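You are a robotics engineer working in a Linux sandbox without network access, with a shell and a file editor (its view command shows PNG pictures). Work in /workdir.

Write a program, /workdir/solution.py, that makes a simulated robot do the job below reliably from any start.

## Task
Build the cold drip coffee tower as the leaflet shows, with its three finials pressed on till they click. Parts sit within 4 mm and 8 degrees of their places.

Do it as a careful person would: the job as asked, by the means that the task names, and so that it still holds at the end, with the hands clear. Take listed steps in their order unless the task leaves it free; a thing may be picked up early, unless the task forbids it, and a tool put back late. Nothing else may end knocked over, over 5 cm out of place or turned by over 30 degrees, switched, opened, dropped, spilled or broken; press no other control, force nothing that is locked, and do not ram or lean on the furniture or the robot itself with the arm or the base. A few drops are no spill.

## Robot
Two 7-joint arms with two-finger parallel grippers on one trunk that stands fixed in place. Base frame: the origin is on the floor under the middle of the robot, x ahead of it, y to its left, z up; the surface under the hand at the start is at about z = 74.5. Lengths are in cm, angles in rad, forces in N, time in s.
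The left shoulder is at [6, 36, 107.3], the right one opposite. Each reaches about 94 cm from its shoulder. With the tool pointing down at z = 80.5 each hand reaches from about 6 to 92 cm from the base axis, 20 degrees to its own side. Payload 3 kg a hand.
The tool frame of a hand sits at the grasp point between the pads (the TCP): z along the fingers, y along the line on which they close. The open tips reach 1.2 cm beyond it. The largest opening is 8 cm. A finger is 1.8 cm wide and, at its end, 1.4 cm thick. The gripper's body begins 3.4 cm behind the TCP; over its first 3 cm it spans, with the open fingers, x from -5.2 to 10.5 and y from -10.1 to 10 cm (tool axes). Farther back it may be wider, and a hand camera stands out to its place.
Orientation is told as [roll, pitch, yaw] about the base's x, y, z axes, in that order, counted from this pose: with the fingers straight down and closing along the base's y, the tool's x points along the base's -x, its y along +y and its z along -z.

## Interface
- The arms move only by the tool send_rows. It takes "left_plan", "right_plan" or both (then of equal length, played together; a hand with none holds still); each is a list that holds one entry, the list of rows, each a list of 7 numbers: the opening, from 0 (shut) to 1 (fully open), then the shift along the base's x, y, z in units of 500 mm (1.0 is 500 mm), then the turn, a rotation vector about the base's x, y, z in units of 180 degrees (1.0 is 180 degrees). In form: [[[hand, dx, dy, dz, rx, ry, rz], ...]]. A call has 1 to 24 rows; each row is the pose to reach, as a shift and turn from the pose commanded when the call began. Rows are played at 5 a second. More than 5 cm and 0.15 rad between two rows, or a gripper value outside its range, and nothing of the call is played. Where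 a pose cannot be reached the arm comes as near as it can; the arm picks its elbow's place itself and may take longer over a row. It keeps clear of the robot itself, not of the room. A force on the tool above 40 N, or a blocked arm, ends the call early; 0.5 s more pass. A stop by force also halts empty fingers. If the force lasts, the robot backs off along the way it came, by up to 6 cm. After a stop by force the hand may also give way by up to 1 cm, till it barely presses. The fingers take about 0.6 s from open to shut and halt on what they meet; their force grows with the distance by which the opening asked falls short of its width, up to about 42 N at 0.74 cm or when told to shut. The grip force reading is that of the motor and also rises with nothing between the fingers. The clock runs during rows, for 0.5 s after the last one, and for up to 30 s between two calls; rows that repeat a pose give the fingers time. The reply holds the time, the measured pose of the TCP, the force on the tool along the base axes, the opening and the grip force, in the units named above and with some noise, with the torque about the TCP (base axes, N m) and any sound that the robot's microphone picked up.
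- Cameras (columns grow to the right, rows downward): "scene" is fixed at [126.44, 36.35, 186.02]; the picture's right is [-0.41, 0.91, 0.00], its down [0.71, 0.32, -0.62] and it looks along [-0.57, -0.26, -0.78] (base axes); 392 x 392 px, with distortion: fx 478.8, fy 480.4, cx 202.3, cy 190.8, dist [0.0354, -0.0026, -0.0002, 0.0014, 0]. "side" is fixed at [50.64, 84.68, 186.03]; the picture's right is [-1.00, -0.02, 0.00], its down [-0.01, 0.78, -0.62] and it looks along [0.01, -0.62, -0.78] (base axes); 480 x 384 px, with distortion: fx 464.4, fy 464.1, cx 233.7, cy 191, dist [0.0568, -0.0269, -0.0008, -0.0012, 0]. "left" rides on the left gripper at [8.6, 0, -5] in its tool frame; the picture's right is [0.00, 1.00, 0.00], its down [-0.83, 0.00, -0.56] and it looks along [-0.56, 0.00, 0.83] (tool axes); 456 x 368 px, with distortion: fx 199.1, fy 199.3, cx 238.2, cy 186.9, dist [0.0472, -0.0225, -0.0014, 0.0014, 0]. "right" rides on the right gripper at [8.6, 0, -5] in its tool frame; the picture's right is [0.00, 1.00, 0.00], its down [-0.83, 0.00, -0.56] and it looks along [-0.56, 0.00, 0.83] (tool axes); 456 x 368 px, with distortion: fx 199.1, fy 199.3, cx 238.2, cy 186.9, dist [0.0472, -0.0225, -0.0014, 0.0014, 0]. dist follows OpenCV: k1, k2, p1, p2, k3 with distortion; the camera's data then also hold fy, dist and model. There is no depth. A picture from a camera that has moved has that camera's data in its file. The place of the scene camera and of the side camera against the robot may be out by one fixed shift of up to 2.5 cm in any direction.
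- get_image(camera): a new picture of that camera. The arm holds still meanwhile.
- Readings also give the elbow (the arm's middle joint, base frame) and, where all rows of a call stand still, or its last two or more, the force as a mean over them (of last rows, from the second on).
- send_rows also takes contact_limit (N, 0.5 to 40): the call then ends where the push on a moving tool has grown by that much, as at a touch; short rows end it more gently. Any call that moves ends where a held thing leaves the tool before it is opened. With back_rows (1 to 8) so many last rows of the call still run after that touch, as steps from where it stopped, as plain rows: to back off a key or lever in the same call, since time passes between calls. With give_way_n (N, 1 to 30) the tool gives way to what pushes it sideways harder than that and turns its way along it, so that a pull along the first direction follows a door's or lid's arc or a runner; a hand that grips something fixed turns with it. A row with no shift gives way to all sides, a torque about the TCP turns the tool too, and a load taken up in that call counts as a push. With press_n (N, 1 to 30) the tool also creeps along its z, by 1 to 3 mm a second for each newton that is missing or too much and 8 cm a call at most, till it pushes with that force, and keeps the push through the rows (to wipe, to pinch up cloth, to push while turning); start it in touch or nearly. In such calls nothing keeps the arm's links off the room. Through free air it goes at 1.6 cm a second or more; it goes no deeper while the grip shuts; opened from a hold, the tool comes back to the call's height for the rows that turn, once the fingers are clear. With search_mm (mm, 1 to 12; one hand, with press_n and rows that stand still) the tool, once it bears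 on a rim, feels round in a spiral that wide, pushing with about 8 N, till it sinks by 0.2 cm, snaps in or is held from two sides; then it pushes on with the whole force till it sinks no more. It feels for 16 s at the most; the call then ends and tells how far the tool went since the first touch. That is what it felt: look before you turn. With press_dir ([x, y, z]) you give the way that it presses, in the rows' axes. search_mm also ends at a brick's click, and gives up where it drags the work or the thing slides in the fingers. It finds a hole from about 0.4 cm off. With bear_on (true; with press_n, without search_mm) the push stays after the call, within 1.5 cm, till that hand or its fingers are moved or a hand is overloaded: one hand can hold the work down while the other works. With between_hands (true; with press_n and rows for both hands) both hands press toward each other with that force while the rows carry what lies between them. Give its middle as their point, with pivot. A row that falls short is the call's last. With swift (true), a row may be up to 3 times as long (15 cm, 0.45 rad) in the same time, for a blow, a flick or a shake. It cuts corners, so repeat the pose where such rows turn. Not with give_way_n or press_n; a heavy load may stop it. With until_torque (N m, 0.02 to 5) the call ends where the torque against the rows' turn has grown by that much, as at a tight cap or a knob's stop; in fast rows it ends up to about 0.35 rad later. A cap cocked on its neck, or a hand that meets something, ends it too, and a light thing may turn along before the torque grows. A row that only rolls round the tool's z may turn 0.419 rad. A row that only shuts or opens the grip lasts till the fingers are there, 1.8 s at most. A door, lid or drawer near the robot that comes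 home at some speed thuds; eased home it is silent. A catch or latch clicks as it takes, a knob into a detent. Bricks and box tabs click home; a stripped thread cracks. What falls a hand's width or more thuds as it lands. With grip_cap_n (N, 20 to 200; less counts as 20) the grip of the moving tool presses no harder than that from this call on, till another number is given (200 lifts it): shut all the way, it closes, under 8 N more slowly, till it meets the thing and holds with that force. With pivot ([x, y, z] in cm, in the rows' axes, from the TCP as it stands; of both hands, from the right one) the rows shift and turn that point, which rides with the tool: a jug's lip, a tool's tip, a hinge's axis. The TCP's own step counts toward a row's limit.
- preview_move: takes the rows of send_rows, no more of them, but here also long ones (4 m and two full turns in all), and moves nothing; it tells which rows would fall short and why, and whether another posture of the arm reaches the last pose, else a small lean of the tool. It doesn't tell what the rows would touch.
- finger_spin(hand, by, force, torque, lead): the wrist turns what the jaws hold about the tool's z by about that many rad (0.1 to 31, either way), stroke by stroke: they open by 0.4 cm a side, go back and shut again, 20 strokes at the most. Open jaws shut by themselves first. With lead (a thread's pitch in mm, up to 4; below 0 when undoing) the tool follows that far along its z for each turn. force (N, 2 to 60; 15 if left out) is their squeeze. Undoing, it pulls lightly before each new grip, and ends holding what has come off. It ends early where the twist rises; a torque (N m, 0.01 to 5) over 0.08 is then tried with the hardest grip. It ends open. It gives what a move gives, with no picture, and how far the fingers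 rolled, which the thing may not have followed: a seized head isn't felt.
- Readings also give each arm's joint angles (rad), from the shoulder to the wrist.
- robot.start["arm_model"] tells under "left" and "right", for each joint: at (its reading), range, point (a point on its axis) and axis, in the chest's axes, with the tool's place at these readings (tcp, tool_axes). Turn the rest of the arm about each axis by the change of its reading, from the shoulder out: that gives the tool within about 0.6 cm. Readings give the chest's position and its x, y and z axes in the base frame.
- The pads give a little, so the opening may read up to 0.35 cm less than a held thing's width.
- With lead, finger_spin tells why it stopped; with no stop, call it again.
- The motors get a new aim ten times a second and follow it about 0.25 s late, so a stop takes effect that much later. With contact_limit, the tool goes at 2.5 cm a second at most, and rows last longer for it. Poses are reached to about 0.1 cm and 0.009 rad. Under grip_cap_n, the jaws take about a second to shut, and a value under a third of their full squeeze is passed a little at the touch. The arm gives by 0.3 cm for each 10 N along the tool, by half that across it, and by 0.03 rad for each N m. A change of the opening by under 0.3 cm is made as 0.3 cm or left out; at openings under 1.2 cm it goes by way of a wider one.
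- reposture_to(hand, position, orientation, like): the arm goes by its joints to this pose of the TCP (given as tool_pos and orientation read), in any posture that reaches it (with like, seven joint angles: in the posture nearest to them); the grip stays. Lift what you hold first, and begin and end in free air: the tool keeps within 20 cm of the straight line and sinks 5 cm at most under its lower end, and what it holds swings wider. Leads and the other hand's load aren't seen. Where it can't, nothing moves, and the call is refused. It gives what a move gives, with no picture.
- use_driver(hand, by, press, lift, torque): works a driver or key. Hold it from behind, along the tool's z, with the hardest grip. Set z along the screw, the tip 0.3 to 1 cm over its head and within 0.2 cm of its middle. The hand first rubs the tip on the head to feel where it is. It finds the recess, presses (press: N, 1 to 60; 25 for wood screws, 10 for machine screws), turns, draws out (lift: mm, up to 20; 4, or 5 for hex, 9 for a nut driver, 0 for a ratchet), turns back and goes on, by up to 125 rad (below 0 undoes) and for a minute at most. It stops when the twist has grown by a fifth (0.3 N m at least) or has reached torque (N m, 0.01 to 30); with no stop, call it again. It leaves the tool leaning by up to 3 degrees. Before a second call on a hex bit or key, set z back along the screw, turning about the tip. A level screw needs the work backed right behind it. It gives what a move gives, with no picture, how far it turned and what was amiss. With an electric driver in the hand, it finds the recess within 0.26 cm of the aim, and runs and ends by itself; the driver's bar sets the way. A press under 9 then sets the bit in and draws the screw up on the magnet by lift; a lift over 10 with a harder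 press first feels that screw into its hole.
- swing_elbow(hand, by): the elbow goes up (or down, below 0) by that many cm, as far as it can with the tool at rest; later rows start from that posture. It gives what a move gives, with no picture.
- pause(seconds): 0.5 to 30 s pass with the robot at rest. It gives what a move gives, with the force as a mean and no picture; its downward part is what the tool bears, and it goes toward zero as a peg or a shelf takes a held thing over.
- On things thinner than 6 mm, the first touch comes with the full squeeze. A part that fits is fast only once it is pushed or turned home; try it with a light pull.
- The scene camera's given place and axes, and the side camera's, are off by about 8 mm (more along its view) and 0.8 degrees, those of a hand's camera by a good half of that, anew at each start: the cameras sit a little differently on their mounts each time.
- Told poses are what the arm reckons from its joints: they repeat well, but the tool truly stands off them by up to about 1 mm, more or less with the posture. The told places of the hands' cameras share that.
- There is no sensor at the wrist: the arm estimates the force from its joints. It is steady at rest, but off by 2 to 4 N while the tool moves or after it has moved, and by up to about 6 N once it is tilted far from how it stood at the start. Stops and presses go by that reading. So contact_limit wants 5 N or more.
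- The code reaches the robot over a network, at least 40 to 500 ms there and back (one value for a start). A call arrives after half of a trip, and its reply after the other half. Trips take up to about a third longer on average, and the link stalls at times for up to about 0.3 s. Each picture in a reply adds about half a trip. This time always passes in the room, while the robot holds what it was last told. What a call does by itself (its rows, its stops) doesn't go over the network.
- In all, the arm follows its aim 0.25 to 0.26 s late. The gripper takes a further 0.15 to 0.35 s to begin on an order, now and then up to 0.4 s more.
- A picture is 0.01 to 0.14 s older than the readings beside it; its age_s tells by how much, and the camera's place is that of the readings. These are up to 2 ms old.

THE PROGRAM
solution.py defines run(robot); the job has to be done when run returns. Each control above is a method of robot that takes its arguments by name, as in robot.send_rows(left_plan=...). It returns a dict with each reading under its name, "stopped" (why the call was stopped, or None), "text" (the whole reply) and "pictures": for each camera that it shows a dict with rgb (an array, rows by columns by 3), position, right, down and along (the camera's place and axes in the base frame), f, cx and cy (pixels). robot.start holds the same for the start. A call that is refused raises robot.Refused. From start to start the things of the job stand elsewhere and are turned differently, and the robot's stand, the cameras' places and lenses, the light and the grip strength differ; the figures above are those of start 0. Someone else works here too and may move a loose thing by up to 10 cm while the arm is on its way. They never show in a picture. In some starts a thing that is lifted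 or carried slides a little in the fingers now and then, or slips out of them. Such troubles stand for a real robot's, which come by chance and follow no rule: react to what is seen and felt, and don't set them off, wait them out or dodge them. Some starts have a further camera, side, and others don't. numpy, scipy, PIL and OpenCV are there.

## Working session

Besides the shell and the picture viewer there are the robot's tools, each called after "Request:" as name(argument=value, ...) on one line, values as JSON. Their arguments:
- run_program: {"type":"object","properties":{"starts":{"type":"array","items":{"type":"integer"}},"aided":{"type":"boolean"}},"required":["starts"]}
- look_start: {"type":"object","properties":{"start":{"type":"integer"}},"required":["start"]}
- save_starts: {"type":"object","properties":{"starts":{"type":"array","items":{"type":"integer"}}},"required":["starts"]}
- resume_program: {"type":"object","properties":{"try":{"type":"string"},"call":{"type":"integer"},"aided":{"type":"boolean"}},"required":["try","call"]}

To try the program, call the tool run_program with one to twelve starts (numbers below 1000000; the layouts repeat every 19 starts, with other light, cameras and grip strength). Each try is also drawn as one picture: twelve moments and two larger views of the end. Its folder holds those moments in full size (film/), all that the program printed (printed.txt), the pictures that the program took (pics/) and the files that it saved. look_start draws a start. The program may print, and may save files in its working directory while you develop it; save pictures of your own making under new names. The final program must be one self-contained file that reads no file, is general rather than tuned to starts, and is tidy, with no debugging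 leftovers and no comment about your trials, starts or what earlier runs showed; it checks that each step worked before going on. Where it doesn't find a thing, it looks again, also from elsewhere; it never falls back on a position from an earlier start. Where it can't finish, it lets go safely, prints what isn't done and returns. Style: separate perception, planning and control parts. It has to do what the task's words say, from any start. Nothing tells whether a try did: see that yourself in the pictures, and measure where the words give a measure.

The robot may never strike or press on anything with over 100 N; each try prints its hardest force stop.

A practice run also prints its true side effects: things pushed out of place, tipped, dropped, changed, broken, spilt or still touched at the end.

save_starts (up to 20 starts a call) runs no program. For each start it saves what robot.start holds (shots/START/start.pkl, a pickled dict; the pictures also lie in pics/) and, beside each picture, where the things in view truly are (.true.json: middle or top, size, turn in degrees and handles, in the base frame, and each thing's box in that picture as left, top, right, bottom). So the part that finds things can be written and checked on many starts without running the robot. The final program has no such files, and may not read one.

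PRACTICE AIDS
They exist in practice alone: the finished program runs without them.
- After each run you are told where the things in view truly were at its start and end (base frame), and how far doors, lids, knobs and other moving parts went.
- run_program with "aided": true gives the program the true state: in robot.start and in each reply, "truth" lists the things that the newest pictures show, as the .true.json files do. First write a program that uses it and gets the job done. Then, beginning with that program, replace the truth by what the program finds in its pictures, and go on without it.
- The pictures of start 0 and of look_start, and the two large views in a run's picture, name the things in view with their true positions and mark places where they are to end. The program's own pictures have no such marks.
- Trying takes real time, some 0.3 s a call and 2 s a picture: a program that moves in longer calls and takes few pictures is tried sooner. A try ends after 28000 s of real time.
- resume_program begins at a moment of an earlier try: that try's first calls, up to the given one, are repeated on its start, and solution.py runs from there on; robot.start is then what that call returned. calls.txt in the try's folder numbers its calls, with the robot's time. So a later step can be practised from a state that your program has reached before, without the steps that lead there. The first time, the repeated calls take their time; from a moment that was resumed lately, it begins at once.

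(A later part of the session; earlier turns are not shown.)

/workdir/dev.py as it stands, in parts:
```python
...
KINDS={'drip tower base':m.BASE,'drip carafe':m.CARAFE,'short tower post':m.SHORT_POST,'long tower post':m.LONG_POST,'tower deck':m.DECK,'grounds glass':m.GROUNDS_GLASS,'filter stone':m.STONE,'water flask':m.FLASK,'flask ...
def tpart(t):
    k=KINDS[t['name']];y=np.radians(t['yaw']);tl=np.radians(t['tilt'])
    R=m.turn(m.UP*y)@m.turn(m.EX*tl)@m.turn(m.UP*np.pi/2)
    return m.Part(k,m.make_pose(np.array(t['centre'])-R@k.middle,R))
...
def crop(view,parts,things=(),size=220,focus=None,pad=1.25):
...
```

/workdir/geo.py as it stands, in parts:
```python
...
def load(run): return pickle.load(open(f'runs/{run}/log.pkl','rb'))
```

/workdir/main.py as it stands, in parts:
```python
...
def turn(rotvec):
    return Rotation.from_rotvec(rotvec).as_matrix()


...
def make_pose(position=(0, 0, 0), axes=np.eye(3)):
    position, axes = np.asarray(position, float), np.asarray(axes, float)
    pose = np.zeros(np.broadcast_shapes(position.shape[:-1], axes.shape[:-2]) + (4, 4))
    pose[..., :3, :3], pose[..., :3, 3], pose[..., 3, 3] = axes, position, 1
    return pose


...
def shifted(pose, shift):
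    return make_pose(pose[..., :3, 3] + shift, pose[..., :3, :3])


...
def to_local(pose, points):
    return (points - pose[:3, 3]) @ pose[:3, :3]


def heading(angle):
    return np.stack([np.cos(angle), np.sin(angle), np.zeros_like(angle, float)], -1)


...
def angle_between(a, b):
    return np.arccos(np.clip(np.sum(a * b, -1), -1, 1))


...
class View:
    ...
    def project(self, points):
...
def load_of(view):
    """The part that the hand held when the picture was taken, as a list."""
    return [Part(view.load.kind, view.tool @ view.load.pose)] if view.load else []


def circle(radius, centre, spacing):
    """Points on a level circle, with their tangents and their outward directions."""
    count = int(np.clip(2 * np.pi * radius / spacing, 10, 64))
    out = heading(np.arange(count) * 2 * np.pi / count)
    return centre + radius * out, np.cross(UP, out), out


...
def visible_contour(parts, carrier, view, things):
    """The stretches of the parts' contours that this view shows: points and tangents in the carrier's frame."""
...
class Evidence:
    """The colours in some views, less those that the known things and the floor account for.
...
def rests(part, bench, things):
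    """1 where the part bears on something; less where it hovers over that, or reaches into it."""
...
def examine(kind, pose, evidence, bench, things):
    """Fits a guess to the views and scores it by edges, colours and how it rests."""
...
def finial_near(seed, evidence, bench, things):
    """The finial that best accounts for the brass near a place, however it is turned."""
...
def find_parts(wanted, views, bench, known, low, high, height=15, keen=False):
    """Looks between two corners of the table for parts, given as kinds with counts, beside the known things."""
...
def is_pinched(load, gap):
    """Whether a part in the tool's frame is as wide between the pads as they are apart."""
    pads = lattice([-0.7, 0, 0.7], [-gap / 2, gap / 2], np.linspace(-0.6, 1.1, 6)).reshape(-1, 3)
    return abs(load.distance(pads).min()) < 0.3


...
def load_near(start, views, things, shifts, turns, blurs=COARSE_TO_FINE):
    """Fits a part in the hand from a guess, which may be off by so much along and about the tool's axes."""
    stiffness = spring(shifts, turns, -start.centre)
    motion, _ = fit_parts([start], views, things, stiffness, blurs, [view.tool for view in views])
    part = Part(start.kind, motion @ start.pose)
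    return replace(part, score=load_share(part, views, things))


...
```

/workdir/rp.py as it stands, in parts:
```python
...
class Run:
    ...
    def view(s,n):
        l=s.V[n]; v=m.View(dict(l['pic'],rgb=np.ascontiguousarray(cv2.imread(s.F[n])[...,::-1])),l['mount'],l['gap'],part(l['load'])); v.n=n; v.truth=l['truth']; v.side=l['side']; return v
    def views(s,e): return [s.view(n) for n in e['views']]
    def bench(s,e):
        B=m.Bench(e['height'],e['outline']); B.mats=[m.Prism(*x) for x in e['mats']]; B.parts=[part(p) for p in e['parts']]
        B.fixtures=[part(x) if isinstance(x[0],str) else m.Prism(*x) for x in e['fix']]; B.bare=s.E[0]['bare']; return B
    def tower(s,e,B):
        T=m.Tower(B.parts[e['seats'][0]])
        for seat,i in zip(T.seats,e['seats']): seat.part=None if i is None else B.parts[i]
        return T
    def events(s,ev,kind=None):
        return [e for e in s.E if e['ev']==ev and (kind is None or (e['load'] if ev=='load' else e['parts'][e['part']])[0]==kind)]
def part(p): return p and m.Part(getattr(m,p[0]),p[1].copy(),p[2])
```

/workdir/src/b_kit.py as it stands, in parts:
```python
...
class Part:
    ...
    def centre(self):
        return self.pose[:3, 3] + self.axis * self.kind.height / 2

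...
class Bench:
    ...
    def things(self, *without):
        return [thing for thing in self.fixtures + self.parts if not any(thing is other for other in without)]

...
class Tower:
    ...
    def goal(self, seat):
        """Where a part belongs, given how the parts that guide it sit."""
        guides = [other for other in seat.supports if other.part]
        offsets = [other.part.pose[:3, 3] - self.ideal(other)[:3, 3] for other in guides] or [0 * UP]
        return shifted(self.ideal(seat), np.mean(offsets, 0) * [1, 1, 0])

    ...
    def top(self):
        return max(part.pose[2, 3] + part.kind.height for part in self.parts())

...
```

```bash
cd /workdir && n=$(grep -n "DROP grounds" runs/032_start74/dev.txt | head -1 | cut -d: -f1); sed -n "$((n-3)),$((n+28))p" runs/032_start74/dev.txt | cut -c1-200; cat > t69.py <<'EOF'
from rp import *
import sys
ims=[]
for d,kind in (('032_start72',m.FINIAL),('032_start74',m.GROUNDS_GLASS)):
    R=Run(d)
    for e in R.E:
        if e['ev']=='inseat':
            B=R.bench(e);T=R.tower(e,B);seat=T.seats[e['seat']]
            if seat.kind is not kind: continue
            V=R.views(e); g=T.goal(seat); things=B.things(); ev=m.Evidence(V,B,things,True)
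            c=[m.examine(kind,p,ev,B,things) for p in m.shifted(g,np.linspace(0,seat.entry*m.UP,3))]
            if kind is m.FINIAL: c+=[m.finial_near(m.Part(kind,g).centre,ev,B,things) for _ in range(2)]
            print(d,e['views'],g[:3,3],[(round(p.score,2),p.centre.round(2).tolist(),round(np.degrees(m.angle_between(p.axis,m.UP))),round(m.rests(p,B,things),2)) for p in c])
            print('   truth',[(t['centre'],t['tilt']) for t in V[0].truth if KINDS.get(t['name']) is kind])
            best=max(c,key=m.score_of)
            ims+=[crop(v,[best],things,pad=1.8) for v in V]
cv2.imwrite('v/inseat.png',np.vstack([np.hstack(ims[i:i+6]) for i in range(0,18,6)]))
EOF
OMP_NUM_THREADS=1 python t69.py
```

```text
481s c341 p96   load [0. 0. 0.] [-0.  0. -0.] s0.19
481s c341 p96   tower True 0.42 ['[57.71  4.59 87.66] err[0.21 0.09 0.06] t0.0/0 s0.65 dyaw-0.6']
484s c342 p96     send_rows stopped in row 5 (left hand): the force on the tool changed by as much as was asked; the c [] [57.51, 4.49, 94.79] [0.2, -0.9, 2.6] 5.33
484s c342 p96 DROP grounds glass h0.6 [0. 0. 0.] [57.64  4.52 92.02] err[-0.06 -2.28 -1.58] t0.0/9 s0.00
491s c347 p96 MISHAP the grounds glass slipped out of the left hand
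503s c358 p99 INSEAT grounds glass 3 NONE
513s c370 p103 search_near grounds glass ['[63.77  8.02 81.84] err[ 6.07  4.12 -8.66] t99.1/60 s0.38']
513s c370 p103 BLOCKER grounds glass None
524s c372 p103     send_rows  ['heard: thud'] [67.07, 11.24, 93.13] [0.2, 0.7, 1.3] 2.0
528s c379 p106 inspect grounds glass 3 NONE 
528s c379 p106 MISHAP the grounds glass is not where it was
540s c388 p109 INSEAT grounds glass 3 NONE
550s c400 p113 search_near grounds glass []
587s c429 p122   elbow [-0.31  0.63  0.86  1.38 -0.21  1.39  1.38] [-0.07  0.52  0.5   1.39  0.01  1.37  1.25] [-0.06 -0.07  0.03]
625s c459 p131 search_table {}
643s c461 p131 BLOCKER grounds glass None
653s c470 p134 inspect grounds glass 3 [80.92 35.31 77.32] err[0.22 0.11 0.02] t90.0/90 s0.56 moved 0.1
657s c474 p135   confirm [80.92 35.32 77.34] err[0.22 0.12 0.04] t90.0/90 s0.56
657s c474 p135 PICK grounds glass left c9.6 rest lean 0 slant 90
661s c476 p136   confirm [80.92 35.31 77.35] err[0.22 0.11 0.05] t90.0/90 s0.56
666s c478 p136   gap 5.41 q [-0.08  1.09  0.15  1.03 -0.15  1.03  0.09]
674s c482 p137   load [0. 0. 0.] [-0. -0.  0.] s0.33
677s c484 p138   load [0. 0. 0.] [-0. -0.  0.] s0.35
678s c485 p138   over [51.01 57.01 78.56] err[0.21 0.11 0.16] t89.9/91 s0.35 lean 3
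681s c486 p138     send_rows stopped in row 9 (left hand): the force on the tool changed by as much as was asked; the c [] [53.75, 56.98, 77.24] [-0.7, 1.2, 2.0] 5.41
681s c486 p138   left 0.08
684s c488 p138 PUTBY grounds glass [51.01 57.06 77.38] [1. 0. 0.]
694s c497 p141 inspect grounds glass 3 [50.79 57.1  77.36] err[0.09 0.1  0.06] t90.0/90 s0.64 moved 0.2
707s c502 p142   confirm [50.8  57.09 77.38] err[0.1  0.09 0.08] t90.0/90 s0.64
707s c502 p142 PICK grounds glass left c5.0 seat lean 30 slant 60
711s c504 p143   confirm [50.8  57.08 77.38] err[0.1  0.08 0.08] t90.0/90 s0.64
716s c506 p143   gap 5.49 q [-0.89  0.68  0.58  1.89 -0.53  1.25 -3.13]
032_start72 [173, 174, 175] [ 58.64   7.88 101.09] [(0.37, [59.04, 7.92, 102.56], 12, 0.98), (0.35, [58.84, 7.97, 102.66], 4, 0.98), (0.34, [58.83, 7.98, 102.65], 4, 0.98), (0.36, [59.64, 9.3, 100.76], 0, 0.99), (0.32, [59.59, 8.93, 100.79], 115, 0.9)]
   truth [([78.8, -41.1, 75.5], 88), ([59.0, 7.9, 102.4], 29)]
032_start72 [201, 202, 203] [ 50.77  15.18 101.1 ] [(0.14, [50.74, 15.46, 102.32], 4, 0.91), (0.13, [50.82, 15.34, 102.66], 15, 0.86), (0.17, [50.8, 15.39, 102.77], 13, 1.0), (0.03, [51.34, 15.72, 101.12], 122, 0.9), (0.03, [49.98, 15.72, 101.09], 112, 0.77)]
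   truth [([78.8, -41.1, 75.5], 88), ([59.0, 7.9, 102.4], 29)]
032_start72 [204, 205, 206] [ 58.64   7.88 101.09] [(0.31, [58.76, 7.75, 102.05], 7, 0.95), (0.38, [58.74, 7.81, 102.87], 6, 1.0), (0.37, [58.66, 7.83, 102.82], 8, 1.0), (0.34, [59.06, 7.76, 102.43], 0, 0.86), (0.34, [59.06, 7.77, 102.42], 0, 0.86)]
   truth [([78.8, -41.1, 75.5], 88), ([59.0, 7.9, 102.4], 29)]
032_start72 [354, 355, 356] [ 58.71   7.65 101.23] [(0.47, [58.78, 7.74, 102.24], 2, 0.95), (0.48, [58.78, 7.73, 102.23], 1, 0.95), (0.36, [58.65, 7.65, 103.25], 12, 1.0), (0.44, [58.79, 7.73, 102.23], 0, 0.97), (0.44, [58.79, 7.73, 102.23], 0, 0.97)]
   truth [([50.8, 15.1, 102.1], 0), ([58.8, 7.9, 102.2], 1)]
032_start74 [96, 97, 98] [57.71  4.59 85.45] [(0.25, [57.75, 4.39, 89.87], 2, 1.0), (0.18, [57.83, 4.39, 91.08], 2, 0.72), (0.15, [57.69, 4.45, 92.47], 1, 0.7)]
   truth [([57.7, 3.9, 90.5], 60)]
032_start74 [106, 107, 108] [57.71  4.59 85.45] [(0.18, [57.71, 4.52, 90.03], 2, 1.0), (0.11, [57.81, 4.47, 91.18], 2, 0.71), (0.1, [57.74, 4.53, 92.57], 1, 0.7)]
   truth [([80.7, 35.2, 77.3], 90)]
```

View /workdir/v/inseat.png

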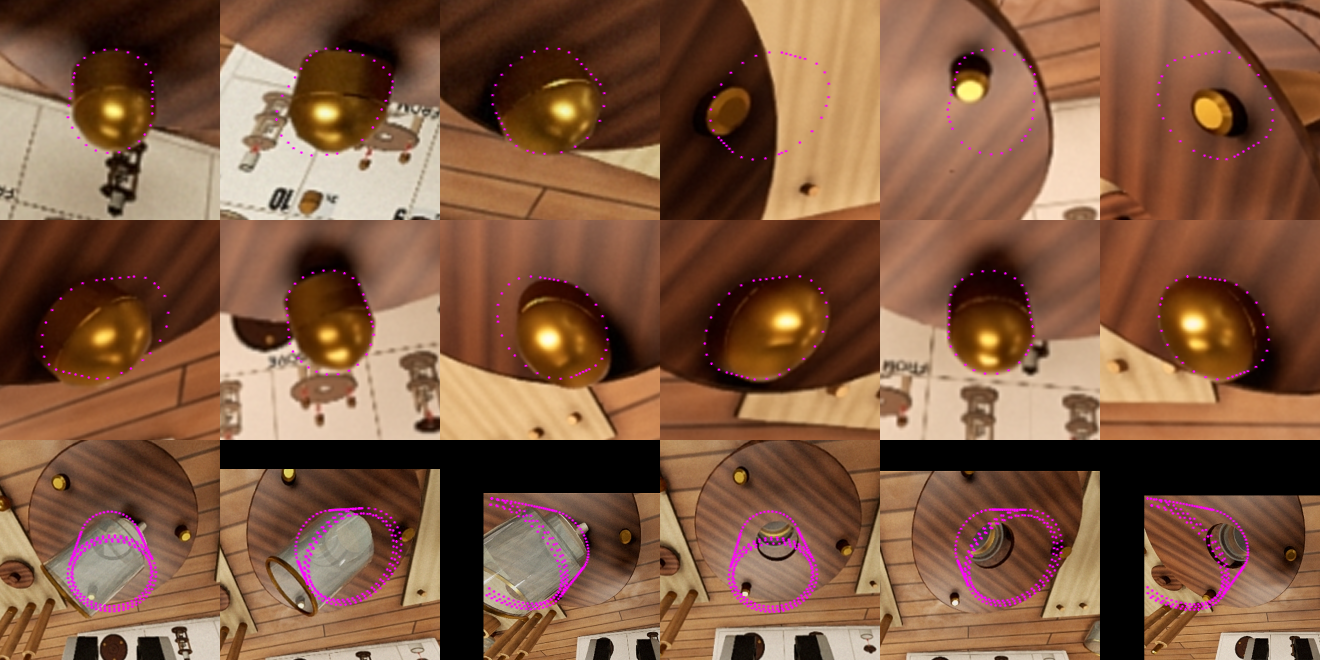

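```bash
cd /workdir && n=$(grep -n "DROP grounds" runs/032_start74/dev.txt | head -1 | cut -d: -f1); sed -n "$((n-22)),$((n-2))p" runs/032_start74/dev.txt | cut -c1-200; cat src/j_plan.py | sed -n 95,269p
```

```text
387s c282 p80 BLOCKER grounds glass None
402s c293 p83 inspect grounds glass 3 [82.25 49.28 77.33] err[0.05 0.08 0.03] t90.0/90 s0.67 moved 0.3
411s c298 p84   confirm [82.25 49.28 77.36] err[0.05 0.08 0.06] t90.0/90 s0.67
411s c298 p84 PICK grounds glass left c9.2 rest lean 0 slant 90
415s c300 p85   confirm [82.26 49.29 77.38] err[0.06 0.09 0.08] t90.0/90 s0.67
419s c302 p85   gap 5.49 q [ 0.03  1.05 -0.31  1.14  0.32  1.    0.2 ]
423s c305 p86   load [0. 0. 0.] [0. 0. 0.] s0.32
426s c307 p87   load [0. 0. 0.] [0. 0. 0.] s0.37
427s c308 p87   over [64.97 57.05 78.49] err[-0.03  0.15  0.09] t90.4/90 s0.37 lean 2
430s c309 p87     send_rows stopped in row 8 (left hand): the force on the tool changed by as much as was asked; the c [] [64.04, 56.95, 77.27] [-1.0, -1.1, 2.1] 5.46
430s c309 p87   left 0.14
433s c311 p87 PUTBY grounds glass [64.95 57.   77.43] [ 1.   -0.   -0.01]
446s c321 p90 inspect grounds glass 3 [64.95 57.09 77.35] err[0.05 0.09 0.05] t90.0/90 s0.72 moved 0.1
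449s c324 p91   confirm [64.96 57.09 77.36] err[0.06 0.09 0.06] t90.0/90 s0.72
449s c324 p91 PICK grounds glass left c5.1 seat lean 30 slant 60
453s c326 p92   confirm [64.96 57.09 77.37] err[0.06 0.09 0.07] t90.0/90 s0.72
457s c328 p92   gap 5.33 q [-0.44  0.99  0.24  1.18 -0.33  1.51 -3.3 ]
478s c339 p95   load [0. 0. 0.] [-0.  0. -0.] s0.19
478s c339 p95   tower True 0.44 ['[57.71  4.59 87.65] err[0.21 0.09 0.05] t0.0/0 s0.65 dyaw-0.6']
481s c341 p96   load [0. 0. 0.] [-0.  0. -0.] s0.19
481s c341 p96   tower True 0.42 ['[57.71  4.59 87.66] err[0.21 0.09 0.06] t0.0/0 s0.65 dyaw-0.6']
def retreat_of(kind, grip):
    """How far the hand has to draw back from a grip till the fingertips are well clear of the part."""
    return 3.2 - min(to_local(grip, kind.skin)[:, 2].min(), 0)


def drawn_back(tool, distance):
    return shifted(tool, -distance * tool[:3, 2])


@dataclass
class Move:
    """One pick and place."""
    cost: float = np.inf
    arm: int = 0
    take: np.ndarray = None  # the tool's pose at the pick
    width: float = 0.0  # of the part between the pads
    goal: np.ndarray = None  # the part's pose at the end
    seat: Seat = None  # None where the part is only put by
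    as_ball: bool = False  # a finial taken like an upright one, however it lies


def cheapest(*moves):
    return min(moves, key=lambda move: move.cost)


def upright(part):
    return Part(part.kind, pose_from(part.kind, part.centre, UP))


class Planner:
    """Finds the moves that bring a part into the tower, among the things that stand round it."""

    FAIR_COST = 9.0

    def __init__(self, part, seats, tower, bench, chains, arm_costs, failed, later=None):
        """Moves like the failed ones cost more. Later is what will stand there when the part goes in."""
        self.part, self.tower, self.bench, self.chains = part, tower, bench, chains
        self.arm_costs, self.failed = np.asarray(arm_costs), failed
        self.things = bench.obstacles(part)
        self.later = later or self.things
        self.sure, self.all = grips_of(part.kind, False), grips_of(part.kind, True)
        self.puts = {seat: self.rate_puts(tower.goal(seat)) for seat in seats}

    def rate(self, grips, pose, things):
        return rate_grips(self.part.kind, grips.poses, grips.widths, pose, things, self.bench.height, self.chains)

    def rate_takes(self, grips, pose):
        tools, costs = self.rate(grips, pose, self.things)
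        costs += grips.costs[:, None] + self.arm_costs[:, None, None]
        for move in self.failed:
            unlike = 3 - (tools[..., :3, :3] * move.take[:3, :3]).sum((-1, -2))
            costs[move.arm] += 0.7 + 2 * np.exp(-unlike / 0.4)
        return tools, costs

    def rate_puts(self, goal):
        """The cost of each grip at a seat, which the camera sees badly from below."""
        tools, costs = self.rate(self.sure, goal, self.later)
        return (costs + 2 * np.maximum(-tools[..., 2, 0] - 0.3, 0)).min(2)

    def takes(self):
        """The tool's poses and their costs for all grips at the part."""
        return self.rate_takes(self.all, self.part.pose)

    def within_reach(self):
        return np.isfinite(self.takes[1]).any()

    @staticmethod
    def move_to(goal, grips, takes, puts, seat=None):
        """The cheapest way to a goal, given what each grip costs at the part and there."""
        tools, totals = takes[0], takes[1] + puts[..., None]
        arm, grip, spin = np.unravel_index(np.argmin(totals), totals.shape)
        return Move(totals[arm, grip, spin], arm, tools[grip, spin], grips.widths[grip], goal, seat)

    def direct(self):
        takes = self.rate_takes(self.sure, self.part.pose)
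        return cheapest(Move(), *[self.move_to(self.tower.goal(seat), self.sure, takes, puts, seat)
                                  for seat, puts in self.puts.items()])

    def onward_cost(self, pose):
        """What it will cost to bring the part into the tower from a pose."""
        takes = self.rate(self.sure, pose, self.later)[1].min(2) + self.sure.costs
        return min([(takes + puts).min() for puts in self.puts.values()], default=0)

    def free_spots(self, count, chain):
        """Bare places within easy reach of an arm, with room for the hand, not far from the part."""
        bare = self.bench.bare[self.tower.distance(self.bench.bare) > 20]
        room = np.full(len(bare), 14.0)
        for thing in self.bench.stands + self.bench.things(self.part):
            room = np.minimum(room, np.min([thing.distance(bare + UP * height) + spare
                                            for height, spare in ((1, 4), (6, 0), (12, 0))], 0))
        stretch = np.abs(np.linalg.norm((bare - chain.shoulder)[:, :2], axis=1) - 47)
        values = room - 0.25 * np.maximum(stretch - 10, 0) - 0.07 * np.linalg.norm(bare - self.part.centre, axis=1)
        values[room < self.part.reach + 5] = -np.inf
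        for _ in range(count):
            if len(bare) and np.isfinite(values.max()):
                spot = bare[np.argmax(values)]
                values[np.linalg.norm(bare - spot, axis=1) < 14] = -np.inf
                yield spot

    def rest_poses(self, spot):
        """How the part may be let go at a spot: the pose, the pose it will settle in, and a cost."""
        kind = self.part.kind
        for tilts in np.radians(kind.rests):
            for level in heading(np.arange(8 if tilts[0] else 1) * np.pi / 4):
                axes = np.outer(np.sin(tilts), level) + np.outer(np.cos(tilts), UP)
                poses = pose_from(kind, spot + kind.rest_height(axes)[:, None] * UP, axes)
                yield *poses, (tilts[1] > 0) + (tilts[0] != tilts[1]) * (1 + abs(tilts[0] - tilts[1]))

    def refuges(self, chain, source):
        """Poses in which a held part may be let go: at rest on a free spot, where it came from, or as it is turned.
        Each comes also a little higher, for fingers that stand out below the part."""
        kind, axis, spots = self.part.kind, self.part.axis, list(self.free_spots(4, chain))
        at_rest = [pose for spot in spots for pose, _, _ in self.rest_poses(spot)]
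        as_turned = [pose_from(kind, spot + kind.rest_height(axis) * UP, axis) for spot in spots]
        for poses in (at_rest, [source], as_turned):
            yield from (shifted(pose, rise * UP) for rise in (0, 0.6, 1.2) for pose in poses)

    def by_way_of_a_rest(self):
        """The move to a place from which the part goes in more easily; the cost includes going on from there."""
        best, (tools, costs) = Move(), self.takes
        usable = np.isfinite(costs).any((0, 2))
        grips, takes = Grips(*[values[usable] for values in vars(self.all).values()]), (tools[usable], costs[:, usable])
        for spot in self.free_spots(4 * usable.any(), self.chains[np.argmin(costs.min((1, 2)))]):
            for pose, settled, cost in self.rest_poses(spot):
                move = self.move_to(pose, grips, takes, self.rate(grips, pose, self.things)[1].min(2))
                if move.cost + cost < best.cost:
                    move.cost += cost + min(self.onward_cost(settled), 30)
                    best = cheapest(best, move)
                if best.cost < 1.3 * self.FAIR_COST:
                    return best
            if best.cost < 2 * self.FAIR_COST:
                break
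        return best

    def as_ball(self, rise):
        """A finial is round enough to be brought into the open by any grip, best along or across its axis."""
        shifts = np.r_[[0 * UP], 0.4 * heading(np.arange(12) * np.pi / 6)]
        room = gaps_to(self.part.centre + shifts[:, None], [0], self.things, self.bench.height)[:, 1:].min(1)
        ball = shifted(upright(self.part).pose, shifts[np.argmax(np.minimum(room, 1.5))] + rise * UP)
        tools, costs = self.rate_takes(self.sure, ball)
        askew = np.sin(2 * angle_between(tools[..., :3, 1], self.part.axis)) ** 2
        shallow = (tools[..., :3, 3] - self.part.centre)[..., 2] > 0.85
        takes = tools, costs + 2 * askew + 3 * shallow + self.FAIR_COST + 2
        moves = [self.move_to(goal, self.sure, takes, self.rate(self.sure, goal, self.things)[1].min(2))
                 for goal in map(make_pose, self.free_spots(3, self.chains[np.argmin(costs.min((1, 2)))]))]
        return replace(cheapest(Move(), *moves), as_ball=True)

    def aside(self):
        """The best move that only puts the part by."""
        move = self.by_way_of_a_rest()
        cramped = self.part.kind is FINIAL and self.takes[1].min() > 4
        return cheapest(move, self.as_ball(0), self.as_ball(0.25)) if cramped else move

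    def best(self):
        move = self.direct()
        return move if move.cost < self.FAIR_COST else cheapest(move, self.aside())


def placements(arm, goal, bench):
    """The tool poses that bring the part in an arm's hand to a goal, the best first."""
    tools, costs = rate_grips(arm.load.kind, inverse(arm.load.pose)[None], [arm.gap], goal, bench.obstacles(),
                              bench.height, [arm.chain], 0.5)
    tools, costs = tools[0], costs[0, 0] + 0.1 * np.abs(twist_between(arm.pose, tools[0]))
    return [tools[k] for k in np.argsort(costs) if np.isfinite(costs[k])]


def aligned(load, goal, tool):
    """The tool pose nearest to the given one that puts the held part at the goal."""
    axes = swing((tool @ load.pose)[:3, 2], goal[:3, 2]) @ (tool @ load.pose)[:3, :3]
    if load.kind.keyed:
        axes = max(spins_of(load.kind, goal)[:, :3, :3], key=lambda other: np.trace(other.T @ axes))
    return make_pose(goal[:3, 3], axes) @ inverse(load.pose)
```

```bash
cd /workdir && cat > t70.py <<'EOF'
from rp import *
R=Run('032_start74')
ims=[]
for n in (90,91,92,93,94,95):
    v=R.view(n)
    t=[t for t in v.truth if KINDS.get(t['name']) is m.GROUNDS_GLASS]
    im=np.ascontiguousarray(v.rgb[...,::-1])
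    if t:
        p=tpart(t[0]); print(n,v.gap,t[0]['centre'],t[0]['tilt'],'in tool',m.to_local(v.tool,p.centre[None])[0],'believed',v.load and v.load.centre, v.load and v.load.axis,'down in tool',-v.tool[2,:3])
    for q in m.load_of(v):
        pts,_=m.visible_contour([q],np.eye(4),v,[])
        for u in v.project(pts): cv2.circle(im,(int(u[0]),int(u[1])),1,(255,0,255),-1)
    ims.append(im)
cv2.imwrite('v/g74.png',np.vstack([np.hstack(ims[:3]),np.hstack(ims[3:])]))
EOF
OMP_NUM_THREADS=1 python t70.py; sed -n 1,94p src/j_plan.py
```

```text
90 7.18 [64.9, 57.0, 77.3] 90 in tool [-2.49  0.02  7.85] believed None None down in tool [ 0.5  -0.    0.87]
91 7.18 [64.9, 57.0, 77.3] 90 in tool [-2.5   0.04  1.53] believed None None down in tool [0.5  0.   0.87]
92 5.33 [49.4, -0.5, 99.3] 14 in tool [-0.73 -0.2   3.28] believed [-2.49 -0.    1.45] [ 0.87  0.   -0.5 ] down in tool [-0.87 -0.01  0.5 ]
93 5.33 [47.8, -3.4, 86.7] 14 in tool [-0.81 -0.21  3.33] believed [-2.49 -0.    1.45] [ 0.87  0.   -0.5 ] down in tool [-0.87  0.    0.5 ]
94 5.33 [57.5, 6.8, 95.2] 9 in tool [-1.04 -0.21  3.25] believed [-2.49 -0.    1.45] [ 0.87  0.   -0.5 ] down in tool [-0.87  0.    0.5 ]
95 5.33 [57.7, 6.8, 93.6] 9 in tool [-1.04 -0.12  3.18] believed [-2.49 -0.    1.45] [ 0.87  0.   -0.5 ] down in tool [-0.87  0.    0.5 ]
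# ---- Grips and moves -----------------------------------------------------------------

LIFT = 4.0  # how far a part is raised straight up from where it was
DECK_SPAN = 5.8  # from the hole in a deck's middle to its rim


def open_gap(width):
    """The opening with which the hand comes to a part and leaves it."""
    return min(8.0, width + 1.6)


def lift_of(kind):
    """A finial may lie under a deck's rim, so it is raised just a little and then drawn out."""
    return 0.8 if kind is FINIAL else LIFT


@dataclass
class Grips:
    """Ways to hold a part."""
    poses: np.ndarray  # of the tool, in the part's frame
    widths: np.ndarray
    costs: np.ndarray
    sure: np.ndarray  # whether the part can be set into the tower with it


def deck_grips():
    """A deck is taken by its hole and its rim, best from straight above and midway between two pin holes."""
    for bearing, height, side, pitch in itertools.product(range(0, 120, 15), (0.65, 1.35), (-90, 90), (0, -25, 25)):
        axes = tool_axes(*np.radians([bearing + side, pitch]))
        sure = bearing == 60 and not pitch
        yield make_pose(4.85 * heading(np.radians(bearing)) + height * UP, axes), DECK_SPAN, 1.4 * (height - 0.65), sure


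def bite_of(kind, grip, width):
    """How far the fingertips reach past the first place where the pads touch the part."""
    depths = np.arange(0, 1.8, 0.05)
    pads = lattice(np.linspace(-0.7, 0.7, 5), [width / 2], 1.2 - depths)[:, 0]
    gaps = kind.distance(to_world(grip, pads)).min(0)
    return depths[gaps < gaps.min() + 0.04].max()


def round_grips(kind):
    """The jaws close across the axis, and the fingers slant against it as far as the hand fits."""
    slants = [*range(-165, 181, 15), *[-52, -22, 22, 52] * (kind is FINIAL)]
    for rank, (height, width) in enumerate(kind.grips + kind.makeshifts):
        hand = np.concatenate([HAND_BODY, finger_spheres(width + 0.3), finger_spheres(open_gap(width))])
        for slant, back in itertools.product(slants, (0, 0.22, 0.45, 0.7)):
            axes = tool_axes(0, np.radians(slant))
            grip = make_pose(height * UP - back * axes[:, 2], axes)
            skin = to_local(grip, kind.skin)
            on_palm = (np.abs(skin[:, 0]) < 2.2) & (skin[:, 2] < -3.15)
            fits = (kind.distance(to_world(grip, hand[:, :3])) - hand[:, 3]).min() > -0.12 and not on_palm.any()
            lack = max(0.8 - bite_of(kind, grip, width), 0)
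            if fits and lack < 0.3:
                yield grip, width, 0.3 * rank + 0.8 * back + 0.3 * (slant != 0) + 6 * lack, rank < len(kind.grips)


@functools.lru_cache(maxsize=None)
def grips_of(kind, makeshifts):
    rows = deck_grips() if kind is DECK else round_grips(kind)
    return Grips(*map(np.array, zip(*[row for row in rows if makeshifts or row[-1]])))


def spins_of(kind, pose):
    """The poses in which a part takes up the same space as in this one."""
    if kind.keyed:
        return pose @ spun(np.arange(3) * 2 * np.pi / 3)
    level = np.arctan2(pose[2, 1], pose[2, 0]) if abs(pose[2, 2]) < 0.999 else -np.arctan2(pose[1, 0], pose[0, 0])
    return pose @ spun(level + np.arange(24) * np.pi / 12)


def rate_grips(kind, grips, widths, pose, things, table_z, chains, slack=0.3):
    """The tool's pose for each grip and spin of a part, and its cost for each arm.

    The hand's model is generous; at a price it may reach into things by the slack.
    """
    tools = spins_of(kind, pose) @ grips[:, None]
    flat = tools.reshape(-1, 4, 4)
    hands = np.repeat([hand_spheres(open_gap(width)) for width in widths], tools.shape[1], 0)
    lean = angle_between(flat[:, :3, 2], -UP)
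    chosen = np.flatnonzero(lean < 1.65)
    chosen = chosen[hand_gaps(flat[chosen], hands[chosen], [], table_z)[:, 0] > -slack]
    gaps = FAR
    for shift in (0 * UP, lift_of(kind) * UP, -LIFT * flat[:, :3, 2]):
        gaps = np.minimum(gaps, hand_gaps(shifted(flat, shift)[chosen], hands[chosen], things, table_z))
        chosen, gaps = chosen[gaps.min(1) > -slack], gaps[gaps.min(1) > -slack]
    cramp = 1.5 * np.exp(-gaps / 0.4) + 0.5 * np.exp(-gaps) + 30 * np.maximum(-gaps, 0)
    plain = 0.8 * lean[chosen] + 0.6 * lean[chosen] ** 2 + cramp.sum(1)
    costs = np.full((len(chains), len(flat)), np.inf)
    for row, chain in zip(costs, chains):
        row[chosen] = plain + posture_costs(chain, flat[chosen], things, table_z)
    return tools, costs.reshape(len(chains), *tools.shape[:2])
```

View /workdir/v/g74.png

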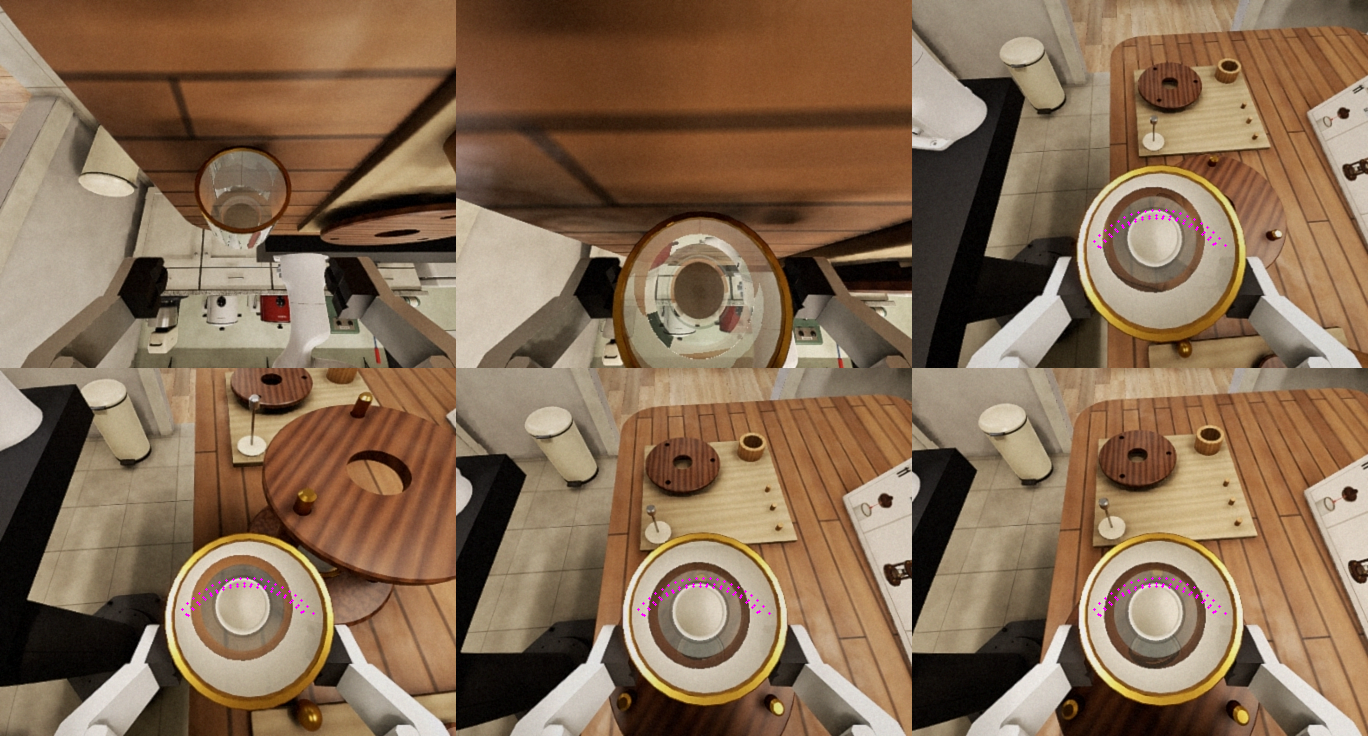

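```bash
cd /workdir && cat > t71.py <<'EOF'
from rp import *
import time
R=Run('032_start74')
for e in R.events('load','GROUNDS_GLASS')[2:4]:
    V=R.views(e); B=R.bench(e); load=part(e['load']); things=B.things(); gap=V[-1].gap
    t=[t for t in V[-1].truth if KINDS.get(t['name']) is m.GROUNDS_GLASS][0]
    print(e['views'],'true',m.to_local(V[-1].tool,np.array([t['centre']]))[0],t['tilt'])
    first=np.array([.5,0,.87])
    for way in (m.UP,first,-V[-1].tool[2,:3]):
        t0=time.time(); out=[]
        for l in np.arange(-0.4,3.3,0.4):
            g=m.Part(load.kind,m.shifted(load.pose,l*way))
            p=m.load_near(g,V,things,[0.03,0.02,0.3],[0.003,0.08,0.003])
            out.append(f"{l:.1f}:{p.score:.2f}{'p' if m.is_pinched(g,gap) else '-'}{'p' if m.is_pinched(p,gap) else '-'}{p.centre.round(1)}{np.degrees(m.angle_between(p.axis,load.axis)):.0f}")
        print(way,' '.join(out),'%.1fs'%(time.time()-t0))
R=Run('032_start72')
for e in R.events('inseat') if 0 else [e for e in R.E if e['ev']=='inseat']:
    B=R.bench(e);T=R.tower(e,B);seat=T.seats[e['seat']]
    if seat.kind is not m.FINIAL: continue
    V=R.views(e); g=T.goal(seat); things=B.things(); ev=m.Evidence(V,B,things,True)
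    poses=[m.shifted(g@m.make_pose(axes=m.turn(0.45*h)),0.35*m.UP) for h in m.heading(np.arange(6)*np.pi/3)]
    c=[m.examine(m.FINIAL,p,ev,B,things) for p in poses]
    print(e['views'],[(round(p.score,2),p.centre.round(1).tolist(),round(np.degrees(m.angle_between(p.axis,m.UP))),round(m.rests(p,B,things),2)) for p in c])
EOF
OMP_NUM_THREADS=1 python t71.py
```

```text
[92, 93, 94] true [-1.04 -0.21  3.25] 9
[0. 0. 1.] -0.4:0.17pp[-2.4 -0.   1.7]5 0.0:0.19pp[-2.5  0.   1.3]2 0.4:0.20pp[-2.2  0.   2.2]9 0.8:0.16pp[-2.8 -0.   1.9]7 1.2:0.20pp[-2.7  0.   2.4]6 1.6:0.21pp[-2.8  0.   2.8]5 2.0:0.17pp[-2.8 -0.   3. ]5 2.4:0.12pp[-2.2  0.   4.2]4 2.8:0.24pp[-1.9 -0.   4.8]8 3.2:0.26p-[-2.2 -0.   4.9]3 0.3s
[0.5  0.   0.87] -0.4:0.15pp[-2.7  0.   1.1]2 0.0:0.19pp[-2.5  0.   1.3]2 0.4:0.18pp[-2.4 -0.   1.6]2 0.8:0.16pp[-2.3 -0.   1.9]6 1.2:0.18pp[-2.2  0.   2.2]6 1.6:0.32pp[-0.9 -0.   3.4]13 2.0:0.42pp[-1.3  0.1  3.1]1 2.4:0.23pp[-1.7  0.   3.3]7 2.8:0.22pp[-1.3  0.   3.8]4 3.2:0.20--[-0.9 -0.   4.2]0 0.3s
[-0.87  0.    0.5 ] -0.4:0.20pp[-2.3 -0.   0.8]7 0.0:0.19pp[-2.5  0.   1.3]2 0.4:0.22pp[-2.9  0.   1.5]4 0.8:0.20pp[-3.2  0.   1.9]1 1.2:0.18pp[-3.4 -0.   2.4]3 1.6:0.13pp[-3.9  0.   2.3]1 2.0:0.17pp[-4.2  0.   2.6]0 2.4:0.15pp[-4.5  0.   2.8]0 2.8:0.14pp[-4.7 -0.   3.1]3 3.2:0.16--[-5.   0.   3.3]4 0.3s
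[93, 94, 95] true [-1.04 -0.12  3.18] 9
[0. 0. 1.] -0.4:0.15pp[-2.7 -0.   0.4]13 0.0:0.19pp[-2.6  0.   1.1]5 0.4:0.17pp[-2.2  0.   2.2]9 0.8:0.19pp[-2.4 -0.   2.3]1 1.2:0.20pp[-2.8  0.   2.3]7 1.6:0.25pp[-3.1  0.   2.5]12 2.0:0.21pp[-2.8 -0.   3. ]4 2.4:0.17pp[-2.   0.   4.4]7 2.8:0.25pp[-1.9 -0.   4.8]8 3.2:0.24pp[-2.1 -0.   4.9]4 0.3s
[0.5  0.   0.87] -0.4:0.16pp[-2.8 -0.   0.9]4 0.0:0.19pp[-2.6  0.   1.1]5 0.4:0.19pp[-2.3  0.   1.7]0 0.8:0.19pp[-2.4  0.   1.7]8 1.2:0.18pp[-2.2  0.   2.1]8 1.6:0.44pp[-0.9  0.   3.4]13 2.0:0.46pp[-1.3  0.1  3.1]0 2.4:0.24pp[-1.7  0.   3.3]8 2.8:0.23pp[-1.4  0.1  3.7]4 3.2:0.19--[-1.  -0.   4.2]2 0.3s
[-0.87  0.    0.5 ] -0.4:0.19pp[-2.1 -0.   1.3]2 0.0:0.19pp[-2.6  0.   1.1]5 0.4:0.22pp[-3.  -0.   1.4]6 0.8:0.22pp[-3.2 -0.   1.9]0 1.2:0.20pp[-3.5 -0.   2.2]1 1.6:0.17pp[-3.7 -0.   2.5]2 2.0:0.18pp[-4.2  0.   2.6]0 2.4:0.16pp[-4.6  0.   2.7]0 2.8:0.16pp[-4.6  0.   3.2]6 3.2:0.16--[-5.1  0.   3.3]3 0.2s
[173, 174, 175] [(0.48, [59.1, 8.0, 102.3], 28, 0.97), (0.3, [58.9, 8.0, 102.1], 14, 0.95), (0.33, [58.8, 8.0, 102.0], 39, 0.97), (0.21, [58.3, 7.6, 102.3], 27, 0.95), (0.25, [58.7, 7.5, 102.1], 29, 0.95), (0.36, [59.1, 7.7, 102.9], 18, 1.0)]
[201, 202, 203] [(0.19, [51.3, 15.6, 102.3], 28, 0.97), (0.17, [50.9, 15.8, 102.2], 28, 0.91), (0.2, [50.2, 15.7, 102.5], 27, 0.99), (0.15, [50.4, 15.2, 102.4], 24, 0.91), (0.15, [50.6, 14.7, 102.8], 34, 1.0), (0.16, [51.1, 14.7, 102.5], 29, 0.96)]
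[204, 205, 206] [(0.48, [59.1, 7.8, 102.4], 28, 0.94), (0.26, [58.8, 8.2, 102.2], 38, 0.95), (0.27, [58.4, 8.1, 102.3], 35, 0.97), (0.32, [58.5, 7.7, 102.3], 32, 0.99), (0.36, [58.7, 7.5, 102.6], 22, 0.94), (0.46, [59.1, 7.8, 102.4], 24, 0.91)]
[354, 355, 356] [(0.38, [58.9, 7.7, 102.1], 32, 0.99), (0.36, [58.8, 7.8, 102.2], 16, 0.87), (0.36, [58.6, 7.7, 102.4], 28, 0.99), (0.32, [58.3, 7.5, 102.5], 37, 0.95), (0.36, [58.8, 7.5, 102.1], 18, 0.95), (0.37, [59.0, 7.3, 102.5], 27, 0.97)]
```

```bash
cd /workdir && cat > t72.py <<'EOF'
from rp import *
import time
R=Run('032_start74')
e=[e for e in R.E if e['ev']=='inseat' and e['views'][0]==96][0]
B=R.bench(e);T=R.tower(e,B); mid=T.foot.part.centre; h=T.top()+10-B.height
for ns in (range(96,99),range(96,103),range(99,103)):
    V=[R.view(n) for n in ns]
    for keen in (True,False):
      for rep in range(2):
        t0=time.time()
        F=m.find_parts({m.GROUNDS_GLASS:1},V,B,B.things(),mid[:2]-13,mid[:2]+13,h,keen=keen)
        print(ns,keen,[(p.centre,round(p.score,2),round(np.degrees(m.angle_between(p.axis,m.UP)))) for p in F],'%.1fs'%(time.time()-t0))
EOF
OMP_NUM_THREADS=1 python t72.py
```

```text
range(96, 99) True [] 1.9s
range(96, 99) True [(array([57.94,  3.97, 90.62]), 0.49, 64)] 1.6s
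range(96, 99) False [(array([64.11,  4.28, 80.13]), 0.37, 37)] 1.8s
range(96, 99) False [(array([58.13,  3.98, 90.32]), 0.39, 73)] 1.9s
range(96, 103) True [] 2.3s
range(96, 103) True [] 2.0s
range(96, 103) False [] 2.0s
range(96, 103) False [(array([58.12,  3.96, 90.4 ]), 0.37, 73)] 2.0s
range(99, 103) True [(array([63.49,  8.65, 81.74]), 0.37, 102)] 1.6s
range(99, 103) True [] 1.5s
range(99, 103) False [] 1.7s
range(99, 103) False [(array([62.78,  6.24, 82.7 ]), 0.43, 2)] 1.6s
```

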